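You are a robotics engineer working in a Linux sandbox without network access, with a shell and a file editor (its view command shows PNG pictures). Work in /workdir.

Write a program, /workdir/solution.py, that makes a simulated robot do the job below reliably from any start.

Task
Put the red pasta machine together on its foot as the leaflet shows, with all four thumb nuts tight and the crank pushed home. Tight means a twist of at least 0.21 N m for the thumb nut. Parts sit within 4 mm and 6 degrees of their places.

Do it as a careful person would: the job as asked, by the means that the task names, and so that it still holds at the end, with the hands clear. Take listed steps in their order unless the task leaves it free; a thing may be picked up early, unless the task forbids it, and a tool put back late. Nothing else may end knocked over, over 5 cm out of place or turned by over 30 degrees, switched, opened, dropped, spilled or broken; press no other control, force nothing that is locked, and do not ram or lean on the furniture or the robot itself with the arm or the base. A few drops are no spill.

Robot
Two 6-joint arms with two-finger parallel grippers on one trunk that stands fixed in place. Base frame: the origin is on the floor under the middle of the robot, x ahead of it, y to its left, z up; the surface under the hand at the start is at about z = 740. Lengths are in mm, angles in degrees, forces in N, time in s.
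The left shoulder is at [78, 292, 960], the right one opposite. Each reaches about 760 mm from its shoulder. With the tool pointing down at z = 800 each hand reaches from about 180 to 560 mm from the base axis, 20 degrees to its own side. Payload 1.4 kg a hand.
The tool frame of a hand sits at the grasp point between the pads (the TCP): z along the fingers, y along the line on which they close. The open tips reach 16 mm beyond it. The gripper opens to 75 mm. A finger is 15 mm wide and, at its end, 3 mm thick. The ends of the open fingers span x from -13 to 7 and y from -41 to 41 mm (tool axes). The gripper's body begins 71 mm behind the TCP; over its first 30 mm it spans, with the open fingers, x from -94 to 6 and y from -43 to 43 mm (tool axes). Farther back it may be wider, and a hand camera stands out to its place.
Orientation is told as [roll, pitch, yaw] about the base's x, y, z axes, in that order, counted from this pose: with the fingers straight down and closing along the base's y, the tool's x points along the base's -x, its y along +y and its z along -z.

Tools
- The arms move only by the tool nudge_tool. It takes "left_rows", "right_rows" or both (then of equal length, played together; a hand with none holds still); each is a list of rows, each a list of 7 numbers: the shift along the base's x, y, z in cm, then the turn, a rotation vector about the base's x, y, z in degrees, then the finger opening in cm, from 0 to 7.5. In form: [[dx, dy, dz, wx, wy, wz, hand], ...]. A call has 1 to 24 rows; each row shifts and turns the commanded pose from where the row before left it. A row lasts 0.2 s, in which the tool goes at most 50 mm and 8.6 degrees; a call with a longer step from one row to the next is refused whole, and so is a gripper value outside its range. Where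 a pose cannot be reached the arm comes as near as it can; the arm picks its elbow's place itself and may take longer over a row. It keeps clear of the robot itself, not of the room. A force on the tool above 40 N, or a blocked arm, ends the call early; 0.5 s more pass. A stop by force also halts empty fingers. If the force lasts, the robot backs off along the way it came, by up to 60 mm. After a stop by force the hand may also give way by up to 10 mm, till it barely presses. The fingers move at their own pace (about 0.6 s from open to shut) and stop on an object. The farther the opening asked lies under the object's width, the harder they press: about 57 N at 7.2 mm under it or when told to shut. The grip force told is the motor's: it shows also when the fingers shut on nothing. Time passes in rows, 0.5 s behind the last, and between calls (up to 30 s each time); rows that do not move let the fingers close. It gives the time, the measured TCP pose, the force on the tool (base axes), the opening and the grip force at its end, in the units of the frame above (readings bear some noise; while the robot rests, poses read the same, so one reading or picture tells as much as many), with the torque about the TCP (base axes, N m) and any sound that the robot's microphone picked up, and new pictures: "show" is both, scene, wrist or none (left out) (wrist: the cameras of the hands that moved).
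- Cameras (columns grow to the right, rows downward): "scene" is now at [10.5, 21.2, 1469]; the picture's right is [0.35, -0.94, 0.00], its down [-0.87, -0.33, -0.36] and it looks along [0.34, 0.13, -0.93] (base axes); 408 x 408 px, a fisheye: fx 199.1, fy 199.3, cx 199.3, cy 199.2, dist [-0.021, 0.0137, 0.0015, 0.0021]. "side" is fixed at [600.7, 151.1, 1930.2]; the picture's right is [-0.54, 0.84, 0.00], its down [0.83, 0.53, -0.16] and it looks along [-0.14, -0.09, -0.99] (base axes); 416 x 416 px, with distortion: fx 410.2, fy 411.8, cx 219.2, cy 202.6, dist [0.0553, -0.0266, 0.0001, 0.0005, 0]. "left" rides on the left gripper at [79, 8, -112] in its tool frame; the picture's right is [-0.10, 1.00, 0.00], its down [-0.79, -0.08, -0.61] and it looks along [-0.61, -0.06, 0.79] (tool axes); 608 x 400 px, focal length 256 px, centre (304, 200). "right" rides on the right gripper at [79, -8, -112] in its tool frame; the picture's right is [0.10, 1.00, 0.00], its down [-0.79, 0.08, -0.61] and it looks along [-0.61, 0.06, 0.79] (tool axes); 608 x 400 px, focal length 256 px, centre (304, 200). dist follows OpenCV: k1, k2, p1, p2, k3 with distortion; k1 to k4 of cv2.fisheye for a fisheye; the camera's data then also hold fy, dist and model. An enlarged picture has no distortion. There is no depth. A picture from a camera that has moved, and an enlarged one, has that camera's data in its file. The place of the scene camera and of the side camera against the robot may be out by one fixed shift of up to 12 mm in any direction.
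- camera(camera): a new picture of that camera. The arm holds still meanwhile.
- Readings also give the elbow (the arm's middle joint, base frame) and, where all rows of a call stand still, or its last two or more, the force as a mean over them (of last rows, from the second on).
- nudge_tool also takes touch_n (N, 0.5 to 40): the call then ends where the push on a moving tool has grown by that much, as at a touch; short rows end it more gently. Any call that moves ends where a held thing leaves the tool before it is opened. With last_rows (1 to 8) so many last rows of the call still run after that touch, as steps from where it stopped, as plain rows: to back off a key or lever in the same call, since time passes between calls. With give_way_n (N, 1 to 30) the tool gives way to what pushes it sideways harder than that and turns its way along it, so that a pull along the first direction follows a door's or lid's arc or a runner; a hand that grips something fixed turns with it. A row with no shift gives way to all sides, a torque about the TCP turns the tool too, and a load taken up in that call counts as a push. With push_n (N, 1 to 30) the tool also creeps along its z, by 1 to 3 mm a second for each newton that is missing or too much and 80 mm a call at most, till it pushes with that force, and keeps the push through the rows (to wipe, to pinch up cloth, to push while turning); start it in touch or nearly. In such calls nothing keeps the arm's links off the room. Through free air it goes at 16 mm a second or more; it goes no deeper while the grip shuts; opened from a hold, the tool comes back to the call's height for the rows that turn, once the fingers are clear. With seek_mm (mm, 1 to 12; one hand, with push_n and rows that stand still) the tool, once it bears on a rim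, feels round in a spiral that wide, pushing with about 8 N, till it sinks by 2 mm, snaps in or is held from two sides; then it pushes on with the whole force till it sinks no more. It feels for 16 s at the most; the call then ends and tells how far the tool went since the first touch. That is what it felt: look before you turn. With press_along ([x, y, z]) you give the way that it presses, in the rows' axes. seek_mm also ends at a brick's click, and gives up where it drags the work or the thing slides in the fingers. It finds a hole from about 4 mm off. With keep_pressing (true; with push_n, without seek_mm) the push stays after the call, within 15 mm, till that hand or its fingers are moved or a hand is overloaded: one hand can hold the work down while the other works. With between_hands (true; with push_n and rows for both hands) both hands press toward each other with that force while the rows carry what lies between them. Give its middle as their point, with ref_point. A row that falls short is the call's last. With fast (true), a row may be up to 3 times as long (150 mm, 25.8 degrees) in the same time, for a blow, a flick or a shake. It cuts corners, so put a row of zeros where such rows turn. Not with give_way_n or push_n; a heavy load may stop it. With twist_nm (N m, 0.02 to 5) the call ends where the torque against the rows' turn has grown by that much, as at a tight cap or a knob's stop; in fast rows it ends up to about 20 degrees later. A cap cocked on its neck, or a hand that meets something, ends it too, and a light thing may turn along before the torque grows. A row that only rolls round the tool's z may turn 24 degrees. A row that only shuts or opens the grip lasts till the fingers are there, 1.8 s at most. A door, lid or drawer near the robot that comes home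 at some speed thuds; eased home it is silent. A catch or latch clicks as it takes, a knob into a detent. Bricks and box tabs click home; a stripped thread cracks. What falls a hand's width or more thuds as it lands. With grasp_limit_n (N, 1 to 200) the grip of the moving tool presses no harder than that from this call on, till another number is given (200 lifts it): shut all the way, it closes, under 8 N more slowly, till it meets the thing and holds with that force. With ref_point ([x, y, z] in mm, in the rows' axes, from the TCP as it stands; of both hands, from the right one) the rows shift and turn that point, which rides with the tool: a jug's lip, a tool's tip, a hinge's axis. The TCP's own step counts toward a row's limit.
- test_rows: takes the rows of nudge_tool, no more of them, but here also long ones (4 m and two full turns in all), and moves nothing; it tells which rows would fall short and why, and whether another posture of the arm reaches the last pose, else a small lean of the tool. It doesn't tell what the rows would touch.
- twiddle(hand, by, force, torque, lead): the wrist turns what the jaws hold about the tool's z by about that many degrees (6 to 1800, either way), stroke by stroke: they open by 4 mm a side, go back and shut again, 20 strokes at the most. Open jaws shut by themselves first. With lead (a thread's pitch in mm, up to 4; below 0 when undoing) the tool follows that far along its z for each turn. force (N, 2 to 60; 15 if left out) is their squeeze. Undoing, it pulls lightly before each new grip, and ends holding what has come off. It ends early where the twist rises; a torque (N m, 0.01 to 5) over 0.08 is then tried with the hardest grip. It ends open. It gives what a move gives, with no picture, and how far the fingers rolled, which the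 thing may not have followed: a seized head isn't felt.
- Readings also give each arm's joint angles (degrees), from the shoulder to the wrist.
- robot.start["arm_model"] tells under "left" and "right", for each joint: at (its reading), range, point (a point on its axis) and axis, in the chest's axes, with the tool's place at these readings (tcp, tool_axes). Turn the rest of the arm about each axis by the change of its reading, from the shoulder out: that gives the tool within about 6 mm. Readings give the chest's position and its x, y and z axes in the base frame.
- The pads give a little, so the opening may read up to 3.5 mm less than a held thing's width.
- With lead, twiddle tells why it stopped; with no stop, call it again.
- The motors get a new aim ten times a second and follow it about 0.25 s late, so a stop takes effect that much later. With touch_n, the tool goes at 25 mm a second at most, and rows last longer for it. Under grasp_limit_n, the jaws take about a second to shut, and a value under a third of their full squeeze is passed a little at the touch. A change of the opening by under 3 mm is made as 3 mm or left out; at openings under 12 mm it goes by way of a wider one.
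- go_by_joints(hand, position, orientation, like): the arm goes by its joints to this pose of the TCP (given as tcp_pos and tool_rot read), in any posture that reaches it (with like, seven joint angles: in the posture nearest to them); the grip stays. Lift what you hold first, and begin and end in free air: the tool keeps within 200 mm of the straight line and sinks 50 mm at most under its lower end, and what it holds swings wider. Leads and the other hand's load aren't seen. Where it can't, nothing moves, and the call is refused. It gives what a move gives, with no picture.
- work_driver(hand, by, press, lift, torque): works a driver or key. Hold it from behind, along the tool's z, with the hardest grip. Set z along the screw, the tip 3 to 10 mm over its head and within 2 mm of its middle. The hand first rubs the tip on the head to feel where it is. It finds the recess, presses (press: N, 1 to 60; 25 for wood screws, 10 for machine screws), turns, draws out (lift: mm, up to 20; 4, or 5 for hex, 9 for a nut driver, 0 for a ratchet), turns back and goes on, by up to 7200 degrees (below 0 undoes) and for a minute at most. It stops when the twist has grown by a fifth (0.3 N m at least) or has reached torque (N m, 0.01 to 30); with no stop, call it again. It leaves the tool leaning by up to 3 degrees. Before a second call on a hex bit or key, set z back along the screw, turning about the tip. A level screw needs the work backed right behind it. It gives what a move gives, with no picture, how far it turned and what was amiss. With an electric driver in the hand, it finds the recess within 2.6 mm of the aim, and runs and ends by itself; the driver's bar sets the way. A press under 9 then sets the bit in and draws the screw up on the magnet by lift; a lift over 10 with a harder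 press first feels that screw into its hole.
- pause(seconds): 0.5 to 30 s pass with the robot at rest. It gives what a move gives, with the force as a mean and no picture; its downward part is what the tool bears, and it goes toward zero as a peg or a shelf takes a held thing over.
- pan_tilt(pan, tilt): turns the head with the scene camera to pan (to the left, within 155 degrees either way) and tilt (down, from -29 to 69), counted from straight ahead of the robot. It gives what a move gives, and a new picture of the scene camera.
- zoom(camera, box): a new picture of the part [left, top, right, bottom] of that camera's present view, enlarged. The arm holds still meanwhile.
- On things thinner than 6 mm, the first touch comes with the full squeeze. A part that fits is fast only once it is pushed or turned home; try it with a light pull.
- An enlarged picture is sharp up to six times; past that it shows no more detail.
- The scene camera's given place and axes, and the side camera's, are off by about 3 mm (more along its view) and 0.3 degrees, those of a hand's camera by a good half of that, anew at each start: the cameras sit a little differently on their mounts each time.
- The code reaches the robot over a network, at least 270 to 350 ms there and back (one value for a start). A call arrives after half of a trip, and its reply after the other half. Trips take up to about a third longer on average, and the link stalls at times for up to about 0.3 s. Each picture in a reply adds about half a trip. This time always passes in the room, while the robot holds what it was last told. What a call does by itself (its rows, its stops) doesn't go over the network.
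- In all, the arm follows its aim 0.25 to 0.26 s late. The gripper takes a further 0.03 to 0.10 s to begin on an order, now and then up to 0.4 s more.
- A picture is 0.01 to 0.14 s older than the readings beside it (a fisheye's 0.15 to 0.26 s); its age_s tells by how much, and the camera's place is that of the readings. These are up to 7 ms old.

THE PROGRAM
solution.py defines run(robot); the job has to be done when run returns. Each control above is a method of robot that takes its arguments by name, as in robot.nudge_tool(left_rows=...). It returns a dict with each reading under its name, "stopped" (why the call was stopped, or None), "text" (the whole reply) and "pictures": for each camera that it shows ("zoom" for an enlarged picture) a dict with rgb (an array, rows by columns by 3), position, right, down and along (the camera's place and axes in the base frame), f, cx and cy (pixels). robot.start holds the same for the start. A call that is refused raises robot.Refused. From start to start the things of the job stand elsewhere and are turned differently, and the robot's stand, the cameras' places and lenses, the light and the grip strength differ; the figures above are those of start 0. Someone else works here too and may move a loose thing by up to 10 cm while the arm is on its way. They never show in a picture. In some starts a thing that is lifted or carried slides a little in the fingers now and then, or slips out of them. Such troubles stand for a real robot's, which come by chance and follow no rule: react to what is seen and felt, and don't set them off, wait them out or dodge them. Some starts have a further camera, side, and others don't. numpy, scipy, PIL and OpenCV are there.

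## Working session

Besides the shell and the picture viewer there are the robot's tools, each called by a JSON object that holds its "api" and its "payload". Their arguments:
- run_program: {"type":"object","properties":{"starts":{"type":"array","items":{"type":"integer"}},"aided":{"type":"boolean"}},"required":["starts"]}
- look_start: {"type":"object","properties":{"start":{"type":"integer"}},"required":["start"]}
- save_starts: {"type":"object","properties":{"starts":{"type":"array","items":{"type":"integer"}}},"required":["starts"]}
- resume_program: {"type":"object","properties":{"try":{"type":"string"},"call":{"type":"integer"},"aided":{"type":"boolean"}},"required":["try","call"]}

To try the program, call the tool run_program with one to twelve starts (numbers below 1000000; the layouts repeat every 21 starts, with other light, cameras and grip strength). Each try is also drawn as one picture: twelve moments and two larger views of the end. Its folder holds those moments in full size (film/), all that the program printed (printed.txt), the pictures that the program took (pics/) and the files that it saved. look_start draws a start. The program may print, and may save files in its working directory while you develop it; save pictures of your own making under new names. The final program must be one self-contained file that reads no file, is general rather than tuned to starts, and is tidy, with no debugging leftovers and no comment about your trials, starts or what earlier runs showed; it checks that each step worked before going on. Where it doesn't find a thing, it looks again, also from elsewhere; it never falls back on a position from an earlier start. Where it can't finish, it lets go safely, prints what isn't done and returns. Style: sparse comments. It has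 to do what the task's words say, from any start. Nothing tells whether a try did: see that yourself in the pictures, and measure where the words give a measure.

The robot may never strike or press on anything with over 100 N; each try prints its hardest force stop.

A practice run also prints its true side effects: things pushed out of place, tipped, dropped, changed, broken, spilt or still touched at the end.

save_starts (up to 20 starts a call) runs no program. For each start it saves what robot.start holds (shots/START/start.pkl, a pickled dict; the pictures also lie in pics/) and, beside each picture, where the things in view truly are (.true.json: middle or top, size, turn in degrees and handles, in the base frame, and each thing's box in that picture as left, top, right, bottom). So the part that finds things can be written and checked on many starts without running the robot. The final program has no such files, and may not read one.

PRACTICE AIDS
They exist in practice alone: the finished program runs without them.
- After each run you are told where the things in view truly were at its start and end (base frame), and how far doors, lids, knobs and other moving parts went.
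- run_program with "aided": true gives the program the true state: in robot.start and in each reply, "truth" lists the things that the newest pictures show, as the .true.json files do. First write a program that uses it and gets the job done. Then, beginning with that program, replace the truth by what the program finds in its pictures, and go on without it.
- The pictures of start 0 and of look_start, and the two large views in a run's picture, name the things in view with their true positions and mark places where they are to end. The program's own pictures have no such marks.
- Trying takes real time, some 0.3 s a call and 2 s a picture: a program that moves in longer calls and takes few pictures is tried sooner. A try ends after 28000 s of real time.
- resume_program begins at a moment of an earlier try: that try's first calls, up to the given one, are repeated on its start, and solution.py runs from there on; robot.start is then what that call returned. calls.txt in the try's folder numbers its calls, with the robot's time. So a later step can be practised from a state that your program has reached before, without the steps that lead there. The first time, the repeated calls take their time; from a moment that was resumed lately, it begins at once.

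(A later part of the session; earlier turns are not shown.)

```bash
cd /workdir; cat src/e_view.py src/h_eyes.py
```

```text
# ---------------------------------------------------------------- pictures

# Per material: log(R/G), log(B/G) and log brightness against the table's, each with its spread.
COLOURS = {GREEN: (0.01, 0.05, -0.01, 0.06, -0.15, 0.3), RED: (1.05, 0.25, -0.03, 0.1, -0.9, 0.45),
           BRASS: (0.3, 0.12, -0.65, 0.18, -0.3, 0.35), BLUE: (-0.25, 0.15, 0.55, 0.15, -0.6, 0.4),
           BLACK: (0.15, 0.06, 0.09, 0.06, -1.1, 0.3), WOOD: (0.4, 0.07, -0.2, 0.1, -0.15, 0.4),
           PALE: (0.15, 0.05, 0.07, 0.05, 0.3, 0.35)}


def to_pixels(picture, points):
    """Where points of the base frame lie in a picture as the robot gives it."""
    local = apply(inv(picture_place(picture)), points)
    off = norm(local[..., :2], axis=-1, keepdims=True) + 1e-9
    tangent = off / local[..., 2:]
    if picture.get('model') == 'fisheye':
        theta = np.arctan2(off, local[..., 2:])
        tangent = theta * np.polyval(np.r_[picture['dist'][::-1], 1], theta ** 2)
    return (picture['cx'], picture['cy']) + picture['f'] * tangent * local[..., :2] / off


def stitched(whole, tiles, f=1000):
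    """One picture from enlarged parts of another, each brought to its exposure."""
    corners = np.array([(np.array(c) - (t['cx'], t['cy'])) / t['f'] for t in tiles for c in (0, t['rgb'].shape[1::-1])])
    low = corners.min(0)
    size = tuple(((corners.max(0) - low) * f).astype(int))
    total = np.zeros((*size[::-1], 4), np.float32)
    for tile in tiles:
        view = View(tile, picture_place(whole))
        grid = np.mgrid[8:view.size[0]:12, 8:view.size[1]:12].reshape(2, -1).T
        at = to_pixels(whole, view.eye + 500 * view.rays(grid)).astype(int).clip(0, np.array(whole['rgb'].shape[1::-1]) - 1)
        gain = np.median((whole['rgb'][at[:, 1], at[:, 0]] + 1.0) / (view.rgb[grid[:, 1], grid[:, 0]] + 1.0), 0)
        weight = np.outer(*[np.minimum(np.arange(n), np.arange(n)[::-1]).clip(0, 20) ** 2 for n in view.size[::-1]])
        k = f / view.f
        total += cv2.warpAffine(np.float32(np.dstack([view.rgb * gain * weight[..., None], weight])),
                                np.c_[np.eye(2) * k, -view.centre * k - low * f - 0.5], size)
    rgb = (total[..., :3] / (total[..., 3:] + 1e-6)).clip(0, 255).astype(np.uint8)
    return {'rgb': rgb, 'f': f, 'cx': -low[0] * f, 'cy': -low[1] * f}


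def depth_along(bodies, origin, rays):
    """How far each ray runs till it meets one of the bodies."""
    depth = np.full(len(rays), np.inf)
    for shape, place in bodies:
        to = apply(place, shape.middle) - origin
        near = np.flatnonzero(to @ to - (rays @ to).clip(0) ** 2 < shape.radius ** 2)
        if len(near):
            depth[near] = np.minimum(depth[near], shape.cast(apply(inv(place), origin), rays[near] @ place[:3, :3])[0])
    return depth


class Fit:
    def __init__(self, motion, centre, information, quality, count):
        self.motion, self.centre, self.information, self.quality, self.count = motion, centre, information, quality, count
        self.twist = np.r_[apply(motion, centre) - centre, rotvec(motion)]


class View:
    """A picture without distortion and the place it was taken from."""

    def __init__(self, picture, place):
        self.place, self.f, self.rgb = place, picture['f'], picture['rgb']
        self.centre, self.size = np.array([picture['cx'], picture['cy']]) - 0.5, np.array(self.rgb.shape[1::-1])
        self.tone = cv2.GaussianBlur(np.sqrt(self.rgb.astype(np.float32) / 255), (0, 0), 0.7)

    @property
    def eye(self):
        return self.place[:3, 3]

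    def pixels(self, points):
        local = (points - self.eye) @ self.place[:3, :3]
        return self.f * local[..., :2] / local[..., 2:].clip(5) + self.centre

    def rays(self, pixels):
        return unit(np.insert((np.asarray(pixels) - self.centre) / self.f, 2, 1, -1)) @ self.place[:3, :3].T

    def ground(self, pixels, z=TABLE_Z):
        rays = self.rays(pixels)
        return self.eye + rays * (z - self.eye[2]) / np.minimum(rays[..., 2:], -0.02)

    def inside(self, pixels, margin=3):
        return ((pixels > margin) & (pixels < self.size - 1 - margin)).all(-1)

    def scale(self, point):
        return self.f / max((point - self.eye) @ self.place[:3, 2], 20)

    def edges(self, bodies, screens=()):
        """The points on the bodies' edges that can be seen: place, pixel, normal in the picture and length in pixels."""
        found = []
        for shape, place in bodies:
            to = apply(inv(place), self.eye) - shape.at
            a, b = np.sum(to * shape.n1, 1) > 0, np.sum(to * shape.n2, 1) > 0
            i = np.where(shape.crease, a | b, a != b)
            found.append(np.c_[apply(place, shape.at[i]), (shape.tangent * shape.length[:, None])[i] @ place[:3, :3].T])
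        points, spans = np.hsplit(np.vstack(found), 2)
        pixels = self.pixels(points)
        along = self.pixels(points + spans) - pixels
        i = np.flatnonzero(self.inside(pixels) & (norm(along, axis=1) > 0.1))
        to = points[i] - self.eye
        i = i[depth_along([*bodies, *screens], self.eye, unit(to)) > norm(to, axis=1) - 0.6]
        return points[i], pixels[i], unit(along[i])[:, ::-1] * (1, -1), norm(along[i], axis=1)

    def steps_near(self, pixels, normals, reach):
        """The three strongest steps in colour across each edge point: how far off, and how sure."""
        across, tangents = np.arange(-reach - 1, reach + 2)[:, None], normals[:, None, ::-1] * (-1, 1)
        colour = 0
        for k in (-1.5, 0, 1.5):
            at = (pixels[:, None] + normals[:, None] * across + k * tangents).astype(np.float32)
            colour = colour + cv2.remap(self.tone, at, None, cv2.INTER_LINEAR, borderMode=cv2.BORDER_REPLICATE) / 3
        g = norm(colour[:, 2:] - colour[:, :-2], axis=2)
        tops = np.where((g[:, 1:-1] > g[:, 2:]) & (g[:, 1:-1] >= g[:, :-2]), g[:, 1:-1], 0)
        j = np.argsort(-tops, 1)[:, :3]
        a, b, c, top = (np.take_along_axis(m, j + k, 1) for m, k in ((g, 0), (g, 1), (g, 2), (tops, 0)))
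        return j + 1 - reach + np.clip(0.5 * (a - c) / (a - 2 * b + c - 1e-9), -0.5, 0.5), top ** 2 / (top ** 2 + 0.03 ** 2)

    def fit(self, bodies, covariance, screens=(), start=np.eye(4), reaches=(12, 7, 4, 4)):
        """The rigid motion that lays the bodies' edges on the picture's; covariance holds about the first one's middle."""
        centre = apply(bodies[0][1], bodies[0][0].middle)
        prior, motion = np.linalg.inv(covariance), start
        for reach in reaches:
            points, pixels, normals, lengths = self.edges([(s, motion @ p) for s, p in bodies], screens)
            if len(points) < 6:
                return Fit(motion, centre, np.zeros((6, 6)), 0.0, 0)
            off, sure = self.steps_near(pixels, normals, reach)
            local, pivot = apply(inv(self.place), points), apply(motion, centre)
            slope = np.c_[normals, -np.sum(normals * local[:, :2], 1) / local[:, 2]] * self.f / local[:, 2:]
            slope = slope @ self.place[:3, :3].T
            slope = np.c_[slope, np.radians(np.cross(points - pivot, slope))]
            so_far, step = np.r_[pivot - centre, rotvec(motion)], np.zeros(6)
            share = np.minimum(lengths / 8, 1)
            for sigma in np.geomspace(reach / 2, max(0.8, reach / 6), 6):
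                weights = sure * np.exp(-0.5 * ((off - (slope @ step)[:, None]) / sigma) ** 2)
                weights /= weights.sum(1, keepdims=True) + 0.1
                information = slope.T @ (slope * (weights.sum(1) * share)[:, None]) / sigma ** 2
                pull = slope.T @ (np.sum(weights * off, 1) * share) / sigma ** 2
                step = np.linalg.solve(information + prior, pull - prior @ so_far)
            motion = nudged(motion, step, pivot)
        return Fit(motion, centre, information, np.average(weights.sum(1), weights=lengths), lengths.sum())

    def classify(self):
        """Works out, per material, how well each pixel shows it: from -1 to 1."""
        logs = np.log(cv2.GaussianBlur(self.rgb.astype(np.float32), (0, 0), 0.8) + 4)
        features = [logs[..., 0] - logs[..., 1], logs[..., 2] - logs[..., 1], logs[..., 1]]
        red, blue, light = few = np.array([f[::5, ::5].ravel() for f in features])
        green = few[:, (red < 0.02) & (2 * red + blue < -0.15) & (blue < 0.1) & (light > 3.6)]
        table = np.median(green, 1) if green.shape[1] > 200 else np.float32((-0.12, -0.13, 4.5))
        odds = {}
        for material, numbers in COLOURS.items():
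            off = sum(((f - (t + m)) / s) ** 2 for f, t, m, s in zip(features, table, numbers[::2], numbers[1::2]))
            odds[material] = (1 + off / 8) ** -5 / float(np.prod(numbers[1::2]))
        half, blank = sum(odds.values()) / 2, self.rgb.max(2) == 0
        self.like = {material: np.where(blank, 0, p / half - 1) for material, p in odds.items()}
        self.hidden = blank.astype(np.uint8)
        return self

    def paint(self, canvas, body, value=None, k=1.0, shift=0.0):
        """Draws a body in its materials' numbers, or in one value."""
        shape, place = body
        eye = apply(inv(place), self.eye)
        for piece in sorted(shape.pieces, key=lambda p: -norm((p.low + p.high) / 2 - eye)):
            outline = np.int32((self.pixels(apply(place, piece.corners)) * k + shift).clip(-3e4, 3e4) * 16)
            cv2.fillConvexPoly(canvas, cv2.convexHull(outline), piece.material if value is None else value, cv2.LINE_8, 4)

    def hide(self, bodies):
        """What these bodies cover tells nothing about anything else."""
        canvas = np.zeros_like(self.hidden)
        for body in bodies:
            self.paint(canvas, body, 1)
        self.hidden |= cv2.dilate(canvas, np.ones((3, 3), np.uint8))

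    def match(self, shape, places, reach):
        """Slides the shape's colours over the picture by up to reach mm, from each of the places.

        Gives per place the area that agrees (mm2), its share of the part in view, that part's share and the shift."""
        middle = apply(places[0], shape.middle)
        scale, at = self.scale(middle), self.pixels(middle)
        k = min(1.0, 70 / (shape.radius * scale))
        spans = [np.abs(self.pixels(apply(p, shape.corners)) - at).max() for p in places[::len(places) // 6 + 1]]
        half, slide = min(int(max(spans) * k * 1.15) + 3, 250), int(reach * scale * k)
        warp, size = np.c_[np.eye(2) * k, half + slide - at * k], (2 * (half + slide) + 1,) * 2
        seen = 1 - cv2.warpAffine(self.hidden, warp, size, flags=cv2.INTER_NEAREST, borderValue=1)
        window = np.dstack([cv2.warpAffine(self.like[m], warp, size) * seen - 0.08 * (1 - seen) for m in shape.materials])
        results = []
        for place in places:
            canvas = np.full((6 * half + 3,) * 2, ANY, np.uint8)
            self.paint(canvas, (shape, place), None, 3 * k, 3 * (half - at * k) + 1)
            canvas = canvas[1::3, 1::3]
            template = np.float32(canvas[..., None] == shape.materials)
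            _, best, _, (x, y) = cv2.minMaxLoc(cv2.matchTemplate(np.float32(window), template, cv2.TM_CCORR))
            shown, whole = np.sum(seen[y:y + 2 * half + 1, x:x + 2 * half + 1][canvas != ANY]) + 1, template.sum() + 1
            results.append((best / (k * scale) ** 2, (best + 0.08 * (whole - shown)) / shown, shown / whole,
                            (np.array([x, y]) - slide) / k))
        return results


# ---------------------------------------------------------------- looking

class Eyes:
    """Takes pictures and reads from them where the arms, the machine and the parts are."""

    def __init__(self, robot, bench):
        self.robot, self.bench = robot, bench

    def overview(self):
        """The whole table through the head camera, enlarged piece by piece."""
        whole = self.robot.pan_tilt(pan=0, tilt=55)['pictures']['scene']
        pixels = to_pixels(whole, [(x, y, TABLE_Z) for x in (215, 500, 870) for y in (-700, 0, 700)])
        low, high, tile = pixels.min(0), pixels.max(0), whole['rgb'].shape[1] / 5
        xs, ys = (np.linspace(a, b - tile, int(np.ceil((b - a) / (0.9 * tile) - 0.1))) for a, b in zip(low, high))
        tiles = [self.robot.zoom(camera='scene', box=[*map(float, (x, y, x + tile, y + tile))])['pictures']['zoom']
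                 for x in xs for y in ys]
        return View(stitched(whole, tiles), picture_place(whole))

    def look(self, arm, points=None, margin=12.0):
        """A picture from a hand's camera, enlarged to the points if there are any."""
        size = arm.lens.size
        low, high = np.zeros(2), size
        if points is not None:
            arm.lens.place = arm.camera()
            pixels, margin = arm.lens.pixels(points), margin * arm.lens.scale(points.mean(0))
            low, high = (pixels.min(0) - margin).clip(0, size), (pixels.max(0) + margin).clip(0, size)
        span = size * np.clip(((high - low) / size).max(), 0.2, 1)
        low = ((low + high - span) / 2).clip(0, size - span)
        picture = self.robot.zoom(camera=arm.name, box=[*map(float, low), *map(float, low + span)])['pictures']['zoom']
        arm.note_picture(picture)
        return View(picture, arm.camera())

    def machine(self):
        return [self.bench.foot.body()] + [t.body() for t in self.bench.things if t.fitted]

    def loose(self, arm):
        return [t.body() for t in self.bench.things if not t.fitted] + arm.gripper()

    def anchor(self, arm, view):
        """Sets the arm's error right by the machine in a picture; tells whether that worked."""
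        bodies, screens, start = self.machine(), self.loose(arm), np.eye(4)
        shape, place = bodies[0]
        centre = apply(place, shape.middle)
        doubt = 4 * arm.doubt(centre) + spread(EYE, 1, 1, 1, 0.3, 0.3, 0.3)
        off = np.sqrt(np.trace(doubt[:3, :3])) / 2
        if off > 6:
            view.classify().hide(arm.gripper())
            places = [nudged(place, np.r_[(centre - view.eye) * far, UP * yaw], centre)
                      for far in (-0.1, -0.05, 0, 0.05, 0.1) for yaw in (-8, -4, 0, 4, 8)]
            (*_, shift), best = max(zip(view.match(shape, places, 4 * off), places), key=lambda r: r[0][0] * (1 + r[0][1]))
            turn = np.degrees(np.cross(unit(centre - view.eye), view.rays(view.pixels(centre) + shift)))
            start = nudged(best, np.r_[0, 0, 0, turn], view.eye) @ inv(place)
            screens = arm.gripper()
        first = int(np.clip(2.5 * off * view.scale(centre), 7, 16))
        fit = view.fit(bodies, doubt, screens, start, (first,) * (1 + (off > 6)) + (first * 2 // 3, 5, 4))
        self.note(view, 'anchor', fit, bodies, screens)  # DEBUG
        if fit.quality < 0.4 or fit.count < 150:
            return False
        arm.learn(lambda error: arm.camera(error=error), inv(fit.motion) @ view.place, centre, fit.information)
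        view.place = inv(fit.motion) @ view.place
        return True

    def gauge_fingers(self, arm, view):
        """Learns how the camera sits on the hand from the fingers in its picture."""
        place_of = lambda error: nudged(arm.mount, error[9:15])
        view.place, fingers = place_of(arm.error), arm.gripper(np.eye(4))[:2]
        fit = view.fit(fingers, spread(EYE, 2.5, 2.5, 2.5, 0.25, 0.25, 0.25), reaches=(16, 12, 8, 5, 4))
        self.note(view, 'fingers', fit, fingers, [])  # DEBUG
        if fit.quality > 0.3:
            arm.learn(place_of, inv(fit.motion) @ view.place, fit.centre, fit.information, (0.6, 0.5))
```

```bash
cd /workdir; cat src/f_bench.py
```

```text
# ---------------------------------------------------------------- what stands on the table

FRAMES = ('dial frame', 'crank frame')
PARTS = {'dial frame': 1, 'crank frame': 1, 'chute': 1, 'scraper': 2, 'bearing': 4, 'roller': 2, 'yoke': 2, 'nut': 4,
         'hopper': 1, 'crank': 1}
MAIN_MATERIAL = {'dial frame': RED, 'crank frame': RED, 'yoke': RED, 'bearing': BRASS, 'scraper': BLUE, 'crank': WOOD,
                 'chute': PALE, 'hopper': PALE, 'roller': PALE, 'nut': BLACK}
# After how many degrees about the upright a part looks the same again.
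PERIOD = {'scraper': 180, 'bearing': 180, 'roller': 180, 'yoke': 180, 'hopper': 180, 'nut': 30}
# The ways a part can lie, the usual one first.
FRAME_RESTS = [EYE, rx(90), rx(-70), rx(180), ry(90)]
RESTS = {'dial frame': FRAME_RESTS, 'crank frame': FRAME_RESTS, 'chute': [EYE, ry(90), ry(206)],
         'scraper': [EYE, ry(90), ry(180)], 'bearing': [EYE, rx(90), ry(90), rx(180)], 'roller': [EYE],
         'yoke': [EYE, rx(90), rx(168)], 'nut': [EYE, rx(180), rx(90)], 'hopper': [EYE, rx(180), ry(70)],
         'crank': [ry(-90), ry(90)]}


class Sighting:
    def __init__(self, kind, place, area, agreement, shown, quality):
        self.kind, self.place, self.shown, self.quality, self.agreement = kind, place, shown, quality, agreement
        self.score = area * quality
        self.good = agreement > 0.2 and quality > 0.52 and agreement + quality > 0.95 and shown > 0.12


class Bench:
    """The table, the walls beside it and the things on it."""

    def __init__(self):
        self.things, self.fixtures, self.walls, self.table = [], {}, [], None

    @property
    def foot(self):
        return self.fixtures['foot']

    def bodies(self, but=()):
        return [t.body() for t in [*self.fixtures.values(), *self.things] if t not in but]

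    def missing(self):
        kinds = [t.kind for t in self.things]
        short = [kind for kind, count in PARTS.items() if kinds.count(kind) < count]
        return list(dict.fromkeys([*FRAMES, *short])) if set(short) & set(FRAMES) else short

    def on_table(self, points, margin=0.0):
        place, half = self.table
        return (np.abs(apply(inv(place), points)[..., :2]) < half - margin).all(-1)

    def floor(self, points):
        """The height of what a thing would rest on, under each point."""
        if 'rack' not in self.fixtures:
            return np.full(points.shape[:-1], TABLE_Z)
        board = SHAPES['rack'].pieces[0].high
        return TABLE_Z + board[2] * (np.abs(apply(inv(self.fixtures['rack'].place), points)) < board)[..., :2].all(-1)

    def rested(self, shape, turn, at, rock=False):
        """The pose of a shape that rests with its middle above a point; with rock, it tips along its length."""
        places = []
        for tip in np.arange(-14, 15, 1.0) if rock else [0]:
            tipped = rot(unit(np.cross(UP, turn[:, 1])) * tip) @ turn
            place = pose(tipped, np.r_[at[:2], 0] - tipped @ shape.middle)
            points = apply(place, shape.at if rock else shape.corners)
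            lift = np.max((self.floor(points) if rock else TABLE_Z) - points[:, 2])
            places.append((lift, shifted(place, lift * UP)))
        return min(places, key=lambda p: p[0])[1]

    def near_rack(self, shape, place):
        return self.floor(apply(place, shape.at[::4])).max() > TABLE_Z

    def slid(self, view, shape, place, shift):
        """The place moved over the table so that it shifts by so many pixels."""
        middle = apply(place, shape.middle)
        return shifted(place, view.ground(view.pixels(middle) + shift, middle[2]) - middle)

    def sight(self, view, kind, place, screens, sway=0.0):
        """Settles a guess at a part on the picture's edges and rates it; sway is the camera's doubt in height."""
        shape = SHAPES[kind]
        middle = apply(place, shape.middle)
        raised = shifted(place, view.ground(view.pixels(middle), middle[2] + 8) - middle)
        loose = kind in ('scraper', 'roller') and self.near_rack(shape, raised)
        place = raised if loose else place
        first, tilt = int(np.clip(4 * view.scale(place[:3, 3]), 6, 14)), 0.3 + sway / 2
        for _ in range(1 + loose):
            if loose:
                level = rot(np.cross(UP, place[:3, 1]) * np.degrees(place[2, 1])) @ place[:3, :3]
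                pixel = view.pixels(apply(place, shape.middle))
                for _ in range(2):
                    place = self.rested(shape, level, view.ground(pixel, apply(place, shape.middle)[2]), True)
            doubt = spread(rz(yaw_of(place)), 6, 6, 0.3 + sway * (1 + loose), tilt + 3 * loose,
                           tilt + 10 * loose * (kind == 'scraper'), 8)
            fit = view.fit([(shape, place)], doubt, screens, reaches=(first, first * 2 // 3, 4))
            place = fit.motion @ place
        return Sighting(kind, place, *view.match(shape, [place], 0)[0][:3], fit.quality)

    def search(self, view, kind, turns, pixel, reach, screens, sway=0.0, tries=3):
        """The best sightings of a part in one of these turns, near a pixel."""
        shape = SHAPES[kind]
        height = apply(self.rested(shape, turns[0], UP), shape.middle)[2]
        places = [self.rested(shape, turn, view.ground(pixel, height)) for turn in turns]
        ranked = sorted(zip(view.match(shape, places, reach), places), key=lambda r: -r[0][0])
        chosen = []
        for (area, agreement, _, shift), place in ranked:
            if len(chosen) < tries and area > 0.6 * ranked[0][0][0] and agreement > 0.15 and all(
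                    norm(offset(place, other)[3:]) > 20 for other, _ in chosen):
                chosen.append((place, self.slid(view, shape, place, shift)))
        return [self.sight(view, kind, place, screens, sway) for _, place in chosen]

    def turns(self, kind, rest):
        step = min(30.0, 420 / SHAPES[kind].radius)
        period = PERIOD.get(kind, 360) if rest[2, 2] ** 2 > 0.99 else 360
        return [rz(yaw) @ rest for yaw in np.linspace(0, period, int(period / step), endpoint=False)]

    def prepare(self, view, screens):
        """Sets a picture up for finding parts: only the table counts, and not what is known on it."""
        view.classify()
        y, x = np.mgrid[:view.size[1]:4, :view.size[0]:4]
        within = self.on_table(view.ground(np.dstack([x, y]), TABLE_Z + 4), 2)
        within = cv2.resize(np.uint8(within), tuple(view.size), interpolation=cv2.INTER_NEAREST)
        view.hidden |= (within == 0) & (view.like[RED] < 0) & (view.like[BLUE] < 0)
        view.hide([body for body in screens if body[0] is not SHAPES['rack']])
        if 'rack' in self.fixtures:
            board = np.zeros_like(view.hidden)
            view.paint(board, self.fixtures['rack'].body(), 1)
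            view.like[WOOD][cv2.dilate(board, np.ones((5, 5), np.uint8)) > 0] = 0

    def discover(self, view, screens=(), sway=0.0, fallen=False):
        """Adds the missing parts that a picture shows; with fallen, also those that lie in another way."""
        screens = list(screens)
        self.prepare(view, self.bodies() + screens)
        found = []
        for material in dict.fromkeys(MAIN_MATERIAL.values()):
            spent = np.zeros_like(view.hidden)
            for _ in range(14):
                kinds = [k for k in self.missing() if MAIN_MATERIAL[k] == material]
                mask = np.uint8((view.like[material] > 0.2) & (view.hidden + spent == 0))
                count, labels, stats, centres = cv2.connectedComponentsWithStats(
                    cv2.morphologyEx(mask, cv2.MORPH_OPEN, np.ones((3, 3), np.uint8)))
                if count < 2 or not kinds:
                    break
                blob = 1 + np.argmax(stats[1:, cv2.CC_STAT_AREA])
                if stats[blob, cv2.CC_STAT_AREA] < 40 * view.scale(view.ground(centres[blob])) ** 2:
                    break
                sightings = [s for kind in kinds for rest in RESTS[kind][:None if fallen else 1]
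                             for s in self.search(view, kind, self.turns(kind, rest), centres[blob],
                                                  0.7 * SHAPES[kind].radius + 5, self.bodies() + screens, sway)]
                if globals().get('DEBUG'): print(material, view.ground(centres[blob]), stats[blob, 4], [(s.kind, round(s.agreement, 2), round(s.quality, 2), round(s.shown, 2), round(s.score)) for s in sightings])  # DEBUG
                sightings = [s for s in sightings if s.good and self.room_for(s)]
                if sightings:
                    best = max(sightings, key=lambda s: s.score)
                    found.append(Thing(best.kind, best.place))
                    found[-1].sighting = best
                    self.things.append(found[-1])
                    view.hide([found[-1].body()])
                    view.hidden |= cv2.dilate(view.hidden, np.ones((7, 7), np.uint8)) & (labels == blob)
                else:
                    spent[labels == blob] = 1
        if any(t.kind in FRAMES for t in found):
            self.tell_frames_apart(view, [t for t in found if t.kind in FRAMES], screens, sway)
        return found

    def room_for(self, sighting):
        points = apply(sighting.place, SHAPES[sighting.kind].at[::3])
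        others = [body for body in self.bodies() if body[0] is not SHAPES['rack']]
        return self.on_table(points.mean(0)) and all(np.mean(s.distance(apply(inv(p), points)) < -2) < 0.2 for s, p in others)

    def find_fixture(self, view, kind, near, reach, yaws):
        shape = SHAPES[kind]
        for _ in range(2):
            places = [self.rested(shape, rz(yaw), near) for yaw in yaws]
            (_, agreement, _, shift), place = max(zip(view.match(shape, places, reach), places), key=lambda r: r[0][0])
            place, reach = self.slid(view, shape, place, shift), 30
            near = apply(place, shape.middle)
        free = 10 if kind == 'foot' else 0.5
        fit = view.fit([(shape, place)], spread(EYE, 10, 10, free, 0.3, 0.3, 4), self.bodies(), reaches=(14, 9, 6, 4, 4))
        if agreement > 0.2 and fit.quality > 0.35:
            self.fixtures[kind] = Thing(kind, fit.motion @ place)
            self.fixtures[kind].sighting = (agreement, fit.quality)

    def find_table(self, view):
        green = cv2.morphologyEx(np.uint8(view.like[GREEN] > 0.6), cv2.MORPH_OPEN, np.ones((9, 9), np.uint8))
        _, labels, stats, _ = cv2.connectedComponentsWithStats(green)
        y, x = np.nonzero(labels == 1 + np.argmax(stats[1:, cv2.CC_STAT_AREA]))
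        points = view.ground(np.c_[x, y][::7])
        centre, _, yaw = cv2.minAreaRect(np.float32(points[:, :2]))
        place = pose(rz((yaw + 45) % 90 - 45), (*centre, TABLE_Z))
        half = np.abs(apply(inv(place), points))[:, :2].max(0)
        self.table = place, half
        self.walls = [(place[:3, i], place[:3, i] @ place[:3, 3] + half[i]) for i in (0, 1)]

    def survey(self, view):
        """Reads the first picture of the whole table. The foot's known height sets the camera right."""
        self.find_table(view.classify())
        self.prepare(view, [])
        self.find_fixture(view, 'foot', self.table[0][:3, 3], 300, np.arange(-30, 31, 3))
        if 'foot' not in self.fixtures:
            raise Trouble('the foot is not in sight')
        level = pose(rz(yaw_of(self.foot.place)), (*self.foot.place[:2, 3], TABLE_Z + FOOT_HEIGHT))
        view.place, self.foot.place = level @ inv(self.foot.place) @ view.place, level
        self.find_table(view)
        for kind, yaws in (('leaflet', np.arange(-20, 21, 2)), ('rack', np.arange(-45, 46, 3))):
            view.hide(self.bodies())
            self.find_fixture(view, kind, self.table[0][:3, 3] + (200 * (kind == 'leaflet'), 0, 0), 450, yaws)
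        self.discover(view)

    def tell_frames_apart(self, view, frames, screens=(), sway=0.0):
        """The two side frames differ only in their boss, which may face away; the evidence adds up over pictures."""
        self.prepare(view, [*self.bodies(frames), *screens])
        for frame in frames:
            dial, hub = (self.reread(view, frame, kind, screens, sway) for kind in FRAMES)
            if dial.good or hub.good:
                frame.like_dial += (dial.score - hub.score) * view.scale(frame.middle())
                frame.place = max(dial, hub, key=lambda s: s.score).place
        both = sorted((t for t in self.things if t.kind in FRAMES), key=lambda t: -t.like_dial)
        if len(both) == 2 and not any(t.fitted for t in both):
            for frame, kind in zip(both, FRAMES):
                frame.become(kind, frame.place)
        elif len(both) == 2:
            fitted, loose = sorted(both, key=lambda t: not t.fitted)
            loose.become(FRAMES[1 - FRAMES.index(fitted.kind)], loose.place)

    def reread(self, view, thing, kind, screens=(), sway=0.0):
        """The better sighting of a thing as this kind, as it is believed to stand or turned end for end."""
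        screens = [*self.bodies([thing]), *screens]
        return max((self.sight(view, kind, thing.place @ pose(rz(a)), screens, sway) for a in (0, 180)), key=lambda s: s.score)
```

```bash
cd /workdir; cat src/g_plan.py
```

```text
# ---------------------------------------------------------------- grasps

PINCH = np.array([-1.0, 0.0, 9.0])
X, Y, Z = EYE


def finger_balls():
    """Balls that fill a finger: centre, radius and the margin to keep."""
    balls = []
    for z in (14.5, 11.5, 8, 4, -1, -7, -14, -23, -34, -46, -58):
        far, inner, outer = (np.interp(-z, -FINGER[:, 0], FINGER[:, i]) for i in (1, 2, 3))
        r = (outer - inner) / 2
        count = int((FINGER_EDGE - far - 2 * r) / (1.6 * r + 2)) + 2
        balls += [(x, inner + r, z, r, 0.04 * (14.5 - z)) for x in np.linspace(far + r, FINGER_EDGE - r, count)]
    return np.array(balls)


FINGER_BALLS = finger_balls()
# Link, centre and radius with the margin to keep.
ARM_BALLS = np.array([(6, x, y, -77, 17) for x in np.linspace(-83, -5, 5) for y in np.linspace(-34, 34, 5)]
                     + [(6, -44, 0, z, 36) for z in (-105, -130, -155)] + [(6, -84, 0, -95, 20), (6, 85, 0, -120, 24)]
                     + [(6, x, 0, -122, 13) for x in (0, 18, 36, 54)]
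                     + [(4, 0, 0, 0, 46), (3, 70, 0, -74, 50), (3, 60, 0, -30, 48), (3, 0, 0, 0, 50), (2, 0, 0, 0, 55)]
                     + [(2, x, 0, 60, 48) for x in (40, 90, 140, 190)] + [(1, 0, 0, z, 52) for z in (80, 140, 200)], float)


def carried(places, points):
    """Points as each of an array of poses carries them."""
    return np.einsum('nij,kj->nki', places[:, :3, :3], points, optimize=True) + places[:, None, :3, 3]


def finger_centres(tools, widths):
    sides = [carried(tools, FINGER_BALLS[:, :3] * (1, s, 1)) + (s * widths / 2 * tools[:, :3, 1].T).T[:, None] for s in BOTH]
    return np.concatenate(sides, 1)


def sites(kind):
    """Where a part can be pinched: point, closing axis, width, cost, and whether that serves only to fetch it."""
    def signed(*values):
        return sorted({s * v for v in values for s in BOTH})

    def askew(points, axis, thickness):
        return [(p, rz(a) @ axis, thickness / np.cos(np.radians(a)) + 24 * np.tan(np.radians(abs(a))), abs(a) / 4, True)
                for p in points for a in signed(22, 42)]

    def around(point, axis, width, cost, step=15, rough=False):
        return [(point, rot(axis * a) @ X, width, cost, rough) for a in range(0, 180, step)]

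    if kind in FRAMES:
        return ([((x, 0, z), Y, 22, abs(x) / 12 + (z > 50), abs(x) > 35) for x in signed(0, 16, 30, 47) for z in (54, 47)]
                + [((x, 0, 31), Y, 22, 4, True) for x in signed(47)] + askew([(x, 0, 53) for x in signed(44)], Y, 22)
                + [((0, 19, 30), X, 32 if kind == 'dial frame' else 22, 5, True), ((0, -2, 31), Z, 62, 5, False)])
    if kind == 'chute':
        return ([((0, y, z), X, 52, abs(y) / 25 + z - 10, False) for y in signed(0, 20, 40, 58) for z in (10, 11.5)]
                + askew([(0, y, 11) for y in signed(62)], X, 46))
    if kind == 'scraper':
        return ([((0, y, z), X, 4, abs(y) / 20 + z / 3 - 3, abs(y) > 50) for y in signed(0, 20, 40, 66) for z in (10, 12)]
                + askew([(0, y, 11) for y in signed(68)], X, 4)
                + [((x, y, 7.5), Z, 15, 5, False) for x in signed(3) for y in signed(0, 40)])
    if kind == 'bearing':
        return ([((x, 0, z), Y, 14, 1.5 * (x == 0) + z / 4 - 5, False) for x in signed(0, 6.5) for z in (21, 24)]
                + [((0, 0, z), X, 23, 2, False) for z in (12, 22)] + [((0, 0, 6), Y, 14, 2, False), ((0, 0, 15), Z, 30, 4, True)])
    if kind == 'roller':
        return [s for y in signed(0, 14, 35, 62) for s in around((0, y, 0), Y, 25, abs(y) / 7, 12, abs(y) > 20)]
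    if kind == 'yoke':
        return ([((x, 0, 24.5), Y, 22, abs(x) / 12, abs(x) > 35) for x in signed(0, 16, 30, 47)]
                + askew([(x, 0, 23) for x in signed(44)], Y, 22) + [((x, 0, 26.4), Z, 11, 5, False) for x in signed(14)])
    if kind == 'nut':
        return (around((0, 0, 12), Z, 27.5, 0) + [((0, 0, 8.5), Z, 17, 3, True)]
                + [((0, 0, 12), rz(a) @ ry(22) @ X, 30.5, 7, True) for a in range(0, 360, 20)])
    if kind == 'hopper':
        return ([((0, y, z), Y, 3.2, 1, False) for y in signed(69.4) for z in (23, 27)]
                + [((0, y, 32), X, 56.6, 1 + abs(y) / 20, False) for y in signed(0, 25, 50)]
                + [((s * 24.3, y, 27), ry(s * 19.8) @ X, 2.5, 3 + abs(y) / 25, False) for s in BOTH for y in signed(0, 40)])
    return (around((0, -8, 0), Y, 20, 0) + around((0, -30, -58.4), Y, 19.2, 3)
            + [((0, -7.5, z), Y, 4.7, 2, False) for z in (-20, -32)])


class Grasps:
    """Tool poses in a part's frame that pinch it without touching it elsewhere."""

    def __init__(self, kind):
        rows = []
        for point, axis, width, cost, rough in sites(kind):
            first = unit(np.cross(axis, Z if abs(axis[2]) < 0.999 else Y))
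            for along, y, back in itertools.product([rot(axis * a) @ first for a in range(0, 360, 9)], (axis, -axis), (0, 3)):
                turn = np.c_[np.cross(y, along), y, along]
                rows.append((pose(turn, point - turn @ PINCH - back * along), width, cost + back / 2, rough))
        tools, widths, costs, rough = map(np.array, zip(*rows))
        free = (SHAPES[kind].distance(finger_centres(tools, widths + 4)) > np.tile(FINGER_BALLS[:, 3], 2) + 0.3).all(1)
        near = ARM_BALLS[ARM_BALLS[:, 0] == 6]
        free &= (SHAPES[kind].distance(carried(tools, near[:, 1:4])) > near[:, 4]).all(1)
        self.tools, self.widths, self.costs, self.rough = tools[free], widths[free], costs[free], rough[free]


def way_out(tools):
    """The steepest way up that keeps the fingers in their planes."""
    y = tools[..., :3, 1]
    return unit(UP - y * y[..., 2:] - 0.05 * tools[..., :3, 2])


def raised(tools, by):
    tools = tools.copy()
    tools[..., :3, 3] += by
    return tools


# ---------------------------------------------------------------- planning

ROOMY, HOVER = 10.0, 45.0


class Target:
    """A pose to bring a part to, from so far along a direction."""

    def __init__(self, place, cost=0.0, entry=30.0, way=UP, final=False):
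        self.place, self.cost, self.entry, self.way, self.final = place, cost, entry, way, final


class Move:
    def __init__(self, arm, grip, width, gap, target, cost, rough):
        self.arm, self.grip, self.width, self.gap, self.target = arm, grip, width, gap, target
        self.cost, self.rough = cost, rough


class Planner:
    def __init__(self, bench, arms):
        self.bench, self.arms, self.known = bench, arms, {}

    def grasps(self, kind):
            self.known[kind] = Grasps(kind)
        return self.known[kind]

    def clearance(self, centres, radii, but=(), cap=ROOMY, table=True):
        """The least gap, up to cap, between each row of balls and the room."""
        points, radii = centres.reshape(-1, 3), np.broadcast_to(radii, centres.shape[:2]).ravel()
        gaps = np.minimum(cap, points[:, 2] - TABLE_Z - radii) if table else np.full(len(points), cap)
        for normal, level in self.bench.walls:
            gaps = np.minimum(gaps, level - 5 - points @ normal - radii)
        x, y, z = points.T.copy()
        for shape, place in self.bench.bodies(but):
            corners = apply(place, shape.corners)
            low, high, reach = corners.min(0), corners.max(0), radii + cap
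            i = np.flatnonzero((z - reach < high[2]) & (y - reach < high[1]) & (y + reach > low[1]))
            i = i[(x[i] - reach[i] < high[0]) & (x[i] + reach[i] > low[0])]
            local = apply(inv(place), points[i])
            for piece in shape.pieces if len(i) else []:
                j = np.flatnonzero(np.maximum(piece.low - local, local - piece.high).max(1) < reach[i])
                gaps[i[j]] = np.minimum(gaps[i[j]], piece.distance(local[j]) - radii[i[j]])
        return gaps.reshape(centres.shape[:2]).min(1)

    def arm_clearance(self, arm, q, widths, but=(), cap=ROOMY, load=None):
        """The same for an arm in each of the postures q, its fingers at each of the widths, with a load in its hand."""
        links = arm.links(q)
        centres = [carried(links[k], ARM_BALLS[ARM_BALLS[:, 0] == k, 1:4]) for k in (6, 4, 3, 2, 1)]
        centres += [finger_centres(links[6], w + np.zeros(len(q))) for w in widths]
        radii = np.r_[ARM_BALLS[:, 4], np.tile(FINGER_BALLS[:, 3] + FINGER_BALLS[:, 4], 2 * len(widths))]
        if load is not None:
            centres, radii = centres + [carried(links[6], load)], np.r_[radii, np.full(len(load), 2.0)]
        return self.clearance(np.concatenate(centres, 1), radii, but, cap)

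    def strain(self, arm, tools, away):
        """Postures for tool poses, and how awkward they are there and a way off; inf out of reach."""
        q, off = arm.joints(tools), arm.joints(raised(tools, away))
        spare = np.minimum(slack(q), slack(off) + 1)
        with np.errstate(invalid='ignore'):
            cost = ((14 - spare).clip(0) / 3 + (50 - q[..., 2]).clip(0) / 10 + (np.abs(q[..., 4] - 90) / 50) ** 4
                    + (np.degrees(np.arccos(-tools[..., 2, 2].clip(-1, 1))) / 36) ** 2)
            return q, np.where((spare > 2.5) & (np.abs(q[..., 4] - 90) < 76), cost, np.inf)

    def picks(self, arm, thing, place, among):
        """The cost of each of these grasps on a part at a place, and how far the fingers may stand off it."""
        grasps = self.grasps(thing.kind)
        tools, widths = place @ grasps.tools[among], grasps.widths[among]
        q, cost = self.strain(arm, tools, HOVER * way_out(tools))
        gaps, i = np.zeros(len(among)), np.flatnonzero(np.isfinite(cost))
        if len(i):
            room = self.arm_clearance(arm, q[i], [widths[i], widths[i] + 6], [thing], 6)
            cost[i] += np.where(room > 0.5, 5 / room.clip(0.5), np.inf)
            i = i[room > 0.5]
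            gaps[i] = 3
        if len(i):
            tips = finger_centres(tools[i], np.minimum(widths[i] + 18, 75))
            wide = self.clearance(tips, np.tile(FINGER_BALLS[:, 3], 2), [thing], 3, False) > 2.5
            gaps[i[wide]], cost[i[~wide]] = 9, cost[i[~wide]] + 2
        return cost + grasps.costs[among], gaps

    def best_drop(self, arm, thing, grips, widths, costs, targets, limit=np.inf):
        """The cheapest pair of a grip and a target at which the hand has room: cost and the two indices."""
        places, away = np.array([t.place for t in targets]), np.array([t.way * t.entry for t in targets])
        q, cost = self.strain(arm, places[None] @ grips[:, None], away)
        cost = (cost + costs[:, None] + [t.cost for t in targets]).ravel()
        order, best = np.argsort(cost)[:6000], (limit, None, None)
        for start in range(0, len(order), 200):
            i = order[start:start + 200]
            i = i[cost[i] + 0.8 < best[0]]
            if not len(i):
                break
            g = i // len(targets)
            room = self.arm_clearance(arm, q.reshape(-1, 6)[i], [widths[g], widths[g] + 5], [thing], 6)
            total = cost[i] + np.where(room > 0.3, 5 / room.clip(0.3), np.inf)
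            if total.min() < best[0]:
                best = (total.min(), *divmod(i[np.argmin(total)], len(targets)))
        return best

    def pickable(self, thing, arms=None):
        """Per arm, the grasps that it can take on a part where it lies: indices, costs and finger gaps."""
        grasps, options = self.grasps(thing.kind), {}
        among = np.flatnonzero((thing.place @ grasps.tools)[:, 2, 2] < -0.1)
        for arm in arms or self.arms:
            cost, gaps = self.picks(arm, thing, thing.place, among)
            cost += thing.shunned(arm, grasps.tools[among])
            i = np.argsort(cost)[:np.isfinite(cost).sum()]
            if len(i):
                options[arm] = among[i], cost[i], gaps[i]
        return options

    def best_move(self, thing, options, targets, most=2000):
        grasps, best = self.grasps(thing.kind), None
        for arm, (among, costs, gaps) in options.items():
            i = np.flatnonzero(~(grasps.rough[among] & targets[0].final))[:most]
            if len(i):
                cost, g, t = self.best_drop(arm, thing, grasps.tools[among[i]], grasps.widths[among[i]], costs[i], targets,
                                            best.cost if best else np.inf)
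                if g is not None:
                    k = among[i[g]]
                    best = Move(arm, grasps.tools[k], grasps.widths[k], gaps[i[g]], targets[t], cost, grasps.rough[k])
        return best

    def spots(self, thing, rests, count=140):
        """Free places on the table's near part to set a part down at."""
        shape, yaws = thing.shape, range(0, 360, 30)
        turned = np.array([self.bench.rested(shape, rz(a) @ r, np.zeros(3)) for r in rests for a in yaws])
        grid = np.mgrid[280:500:25, -500:501:25, :1].reshape(3, -1).T
        places = np.concatenate([raised(turned, at) for at in grid[self.bench.on_table(grid, 35)]])
        points = carried(places, shape.at[::len(shape.at) // 40])
        room = np.where(self.bench.on_table(points, 15).all(1), self.clearance(points, 0, [thing], 45, False), 0)
        room[(self.bench.floor(points) > TABLE_Z).any(1)] = 0
        places, room = places[room > 14], room[room > 14]
        chosen = np.argsort(-room - 35 * RANDOM.random(len(room)))
        return [Target(places[i], 60 / room[i]) for i in chosen[:count * 4]]

    def finishing_costs(self, thing, goals, spots):
        """What it would cost to take a part from each spot to its goal, going by reach alone at the spot."""
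        grasps, places = self.grasps(thing.kind), np.array([s.place for s in spots])
        best = np.full(len(spots), np.inf)
        for arm in self.arms:
            among = np.flatnonzero(~grasps.rough)
            costs = np.full(len(among), np.inf)
            for goal in goals:
                q, cost = self.strain(arm, goal.place @ grasps.tools[among], goal.way * goal.entry)
                cost += goal.cost + grasps.costs[among]
                i = np.argsort(cost)[:min(np.isfinite(cost).sum(), 2400 // len(goals))]
                if len(i):
                    room = self.arm_clearance(arm, q[i], [grasps.widths[among[i]] + 5], [thing], 6)
                    costs[i] = np.minimum(costs[i], cost[i] + np.where(room > 0.3, 5 / room.clip(0.3), np.inf))
            i = np.argsort(costs)[:min(np.isfinite(costs).sum(), 150)]
            if len(i):
                tools = places[:, None] @ grasps.tools[among[i]]
                low = carried(tools.reshape(-1, 4, 4), LOWEST)[..., 2].min(1).reshape(tools.shape[:2]) < TABLE_Z + 0.7
                best = np.minimum(best, (self.strain(arm, tools, HOVER * UP)[1] + costs[i] + np.where(low, np.inf, 0)).min(1))
        return best

    def waystations(self, thing, goals):
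        """Spots to set a part down at, each with what it would still cost from there."""
        lying = rz(-yaw_of(thing.place)) @ thing.place[:3, :3]
        nearest = max(RESTS[thing.kind], key=lambda rest: rest[2] @ lying[2])
        spots = self.spots(thing, [RESTS[thing.kind][0]] + [nearest] * (nearest is not RESTS[thing.kind][0]))
        left = self.finishing_costs(thing, goals, spots) if spots else np.array([])
        good = np.array([s.place for s, cost in zip(spots, left) if np.isfinite(cost)])
        for spot, cost in zip(spots, left):
            if np.isinf(cost):
                apart = (3 - np.einsum('nij,ij->n', good[:, :3, :3], spot.place[:3, :3])
                         + norm(good[:, :3, 3] - spot.place[:3, 3], axis=1) / 150).min() if len(good) else 0
                cost = 25 + 3 * apart
            spot.cost += cost
        return spots

    def plan(self, thing, goals):
        """The next move for a part: to its goal or, where that is out of reach or awkward, to a better place."""
        options = self.pickable(thing)
        direct = self.best_move(thing, options, goals)
        if not options or direct and direct.cost < 13 + 6 * thing.moves:
            return direct
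        spots = self.waystations(thing, goals)
        detour = self.best_move(thing, options, spots, 120) if spots else None
        return detour if not direct or detour and detour.cost < direct.cost + 3 - 6 * thing.moves else direct


RANDOM = np.random.default_rng(1)
# The corners of the hand that can be lowest.
LOWEST = np.array([(6, 0, 16), (-6, 0, 16), (-25, 0, -5), (-65, 0, -38), (-100, 0, -62), (110, 0, -105)], float)


# ---------------------------------------------------------------- the leaflet's steps

def goals_for(kind, at, yaw, foot):
    """The poses in which a part sits right, or from which it drops into its seat."""
    entry = {'chute': 70, 'scraper': 40, 'bearing': 25, 'roller': 45, 'yoke': 55, 'nut': 20, 'hopper': 20, 'crank': 35}
    turns = [rz(yaw + a) for a in range(0, 360, 15 if kind == 'nut' else PERIOD.get(kind, 360))]
    if kind == 'roller':
        turns = [turn @ ry(a) for turn in turns for a in range(-60, 61, 12)]
    drops = {'chute': (0, 2, 4), 'roller': (0, 6, 12)}.get(kind, (0,))
    way = -foot[:3, 1] if kind == 'crank' else UP
    return [Target(foot @ pose(turn, at + drop * UP), drop / 3, entry.get(kind, 115) - drop, way, True)
            for turn in turns for drop in drops]


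STEPS = [[('dial frame', (0, STUD_Y, 0), 0), ('crank frame', (0, -STUD_Y, 0), 180)],
         [('chute', (0, 0, 0), 0)],
         [('scraper', (a * ROLLER_X, 0, 34), 0) for a in (1, -1)],
         [('bearing', (a * ROLLER_X, b * STUD_Y, 50), 0) for a in (1, -1) for b in BOTH],
         [('roller', (a * ROLLER_X, 0, 66.1), 0) for a in (1, -1)],
         [('yoke', (0, b * STUD_Y, FRAME_TOP), 0) for b in BOTH],
         [('nut', (a * STUD_X, b * STUD_Y, YOKE_TOP), 0) for a in (1, -1) for b in BOTH],
         [('hopper', (0, 0, YOKE_TOP), 0)],
         [('crank', (0, -110, 30), 0)]]
```

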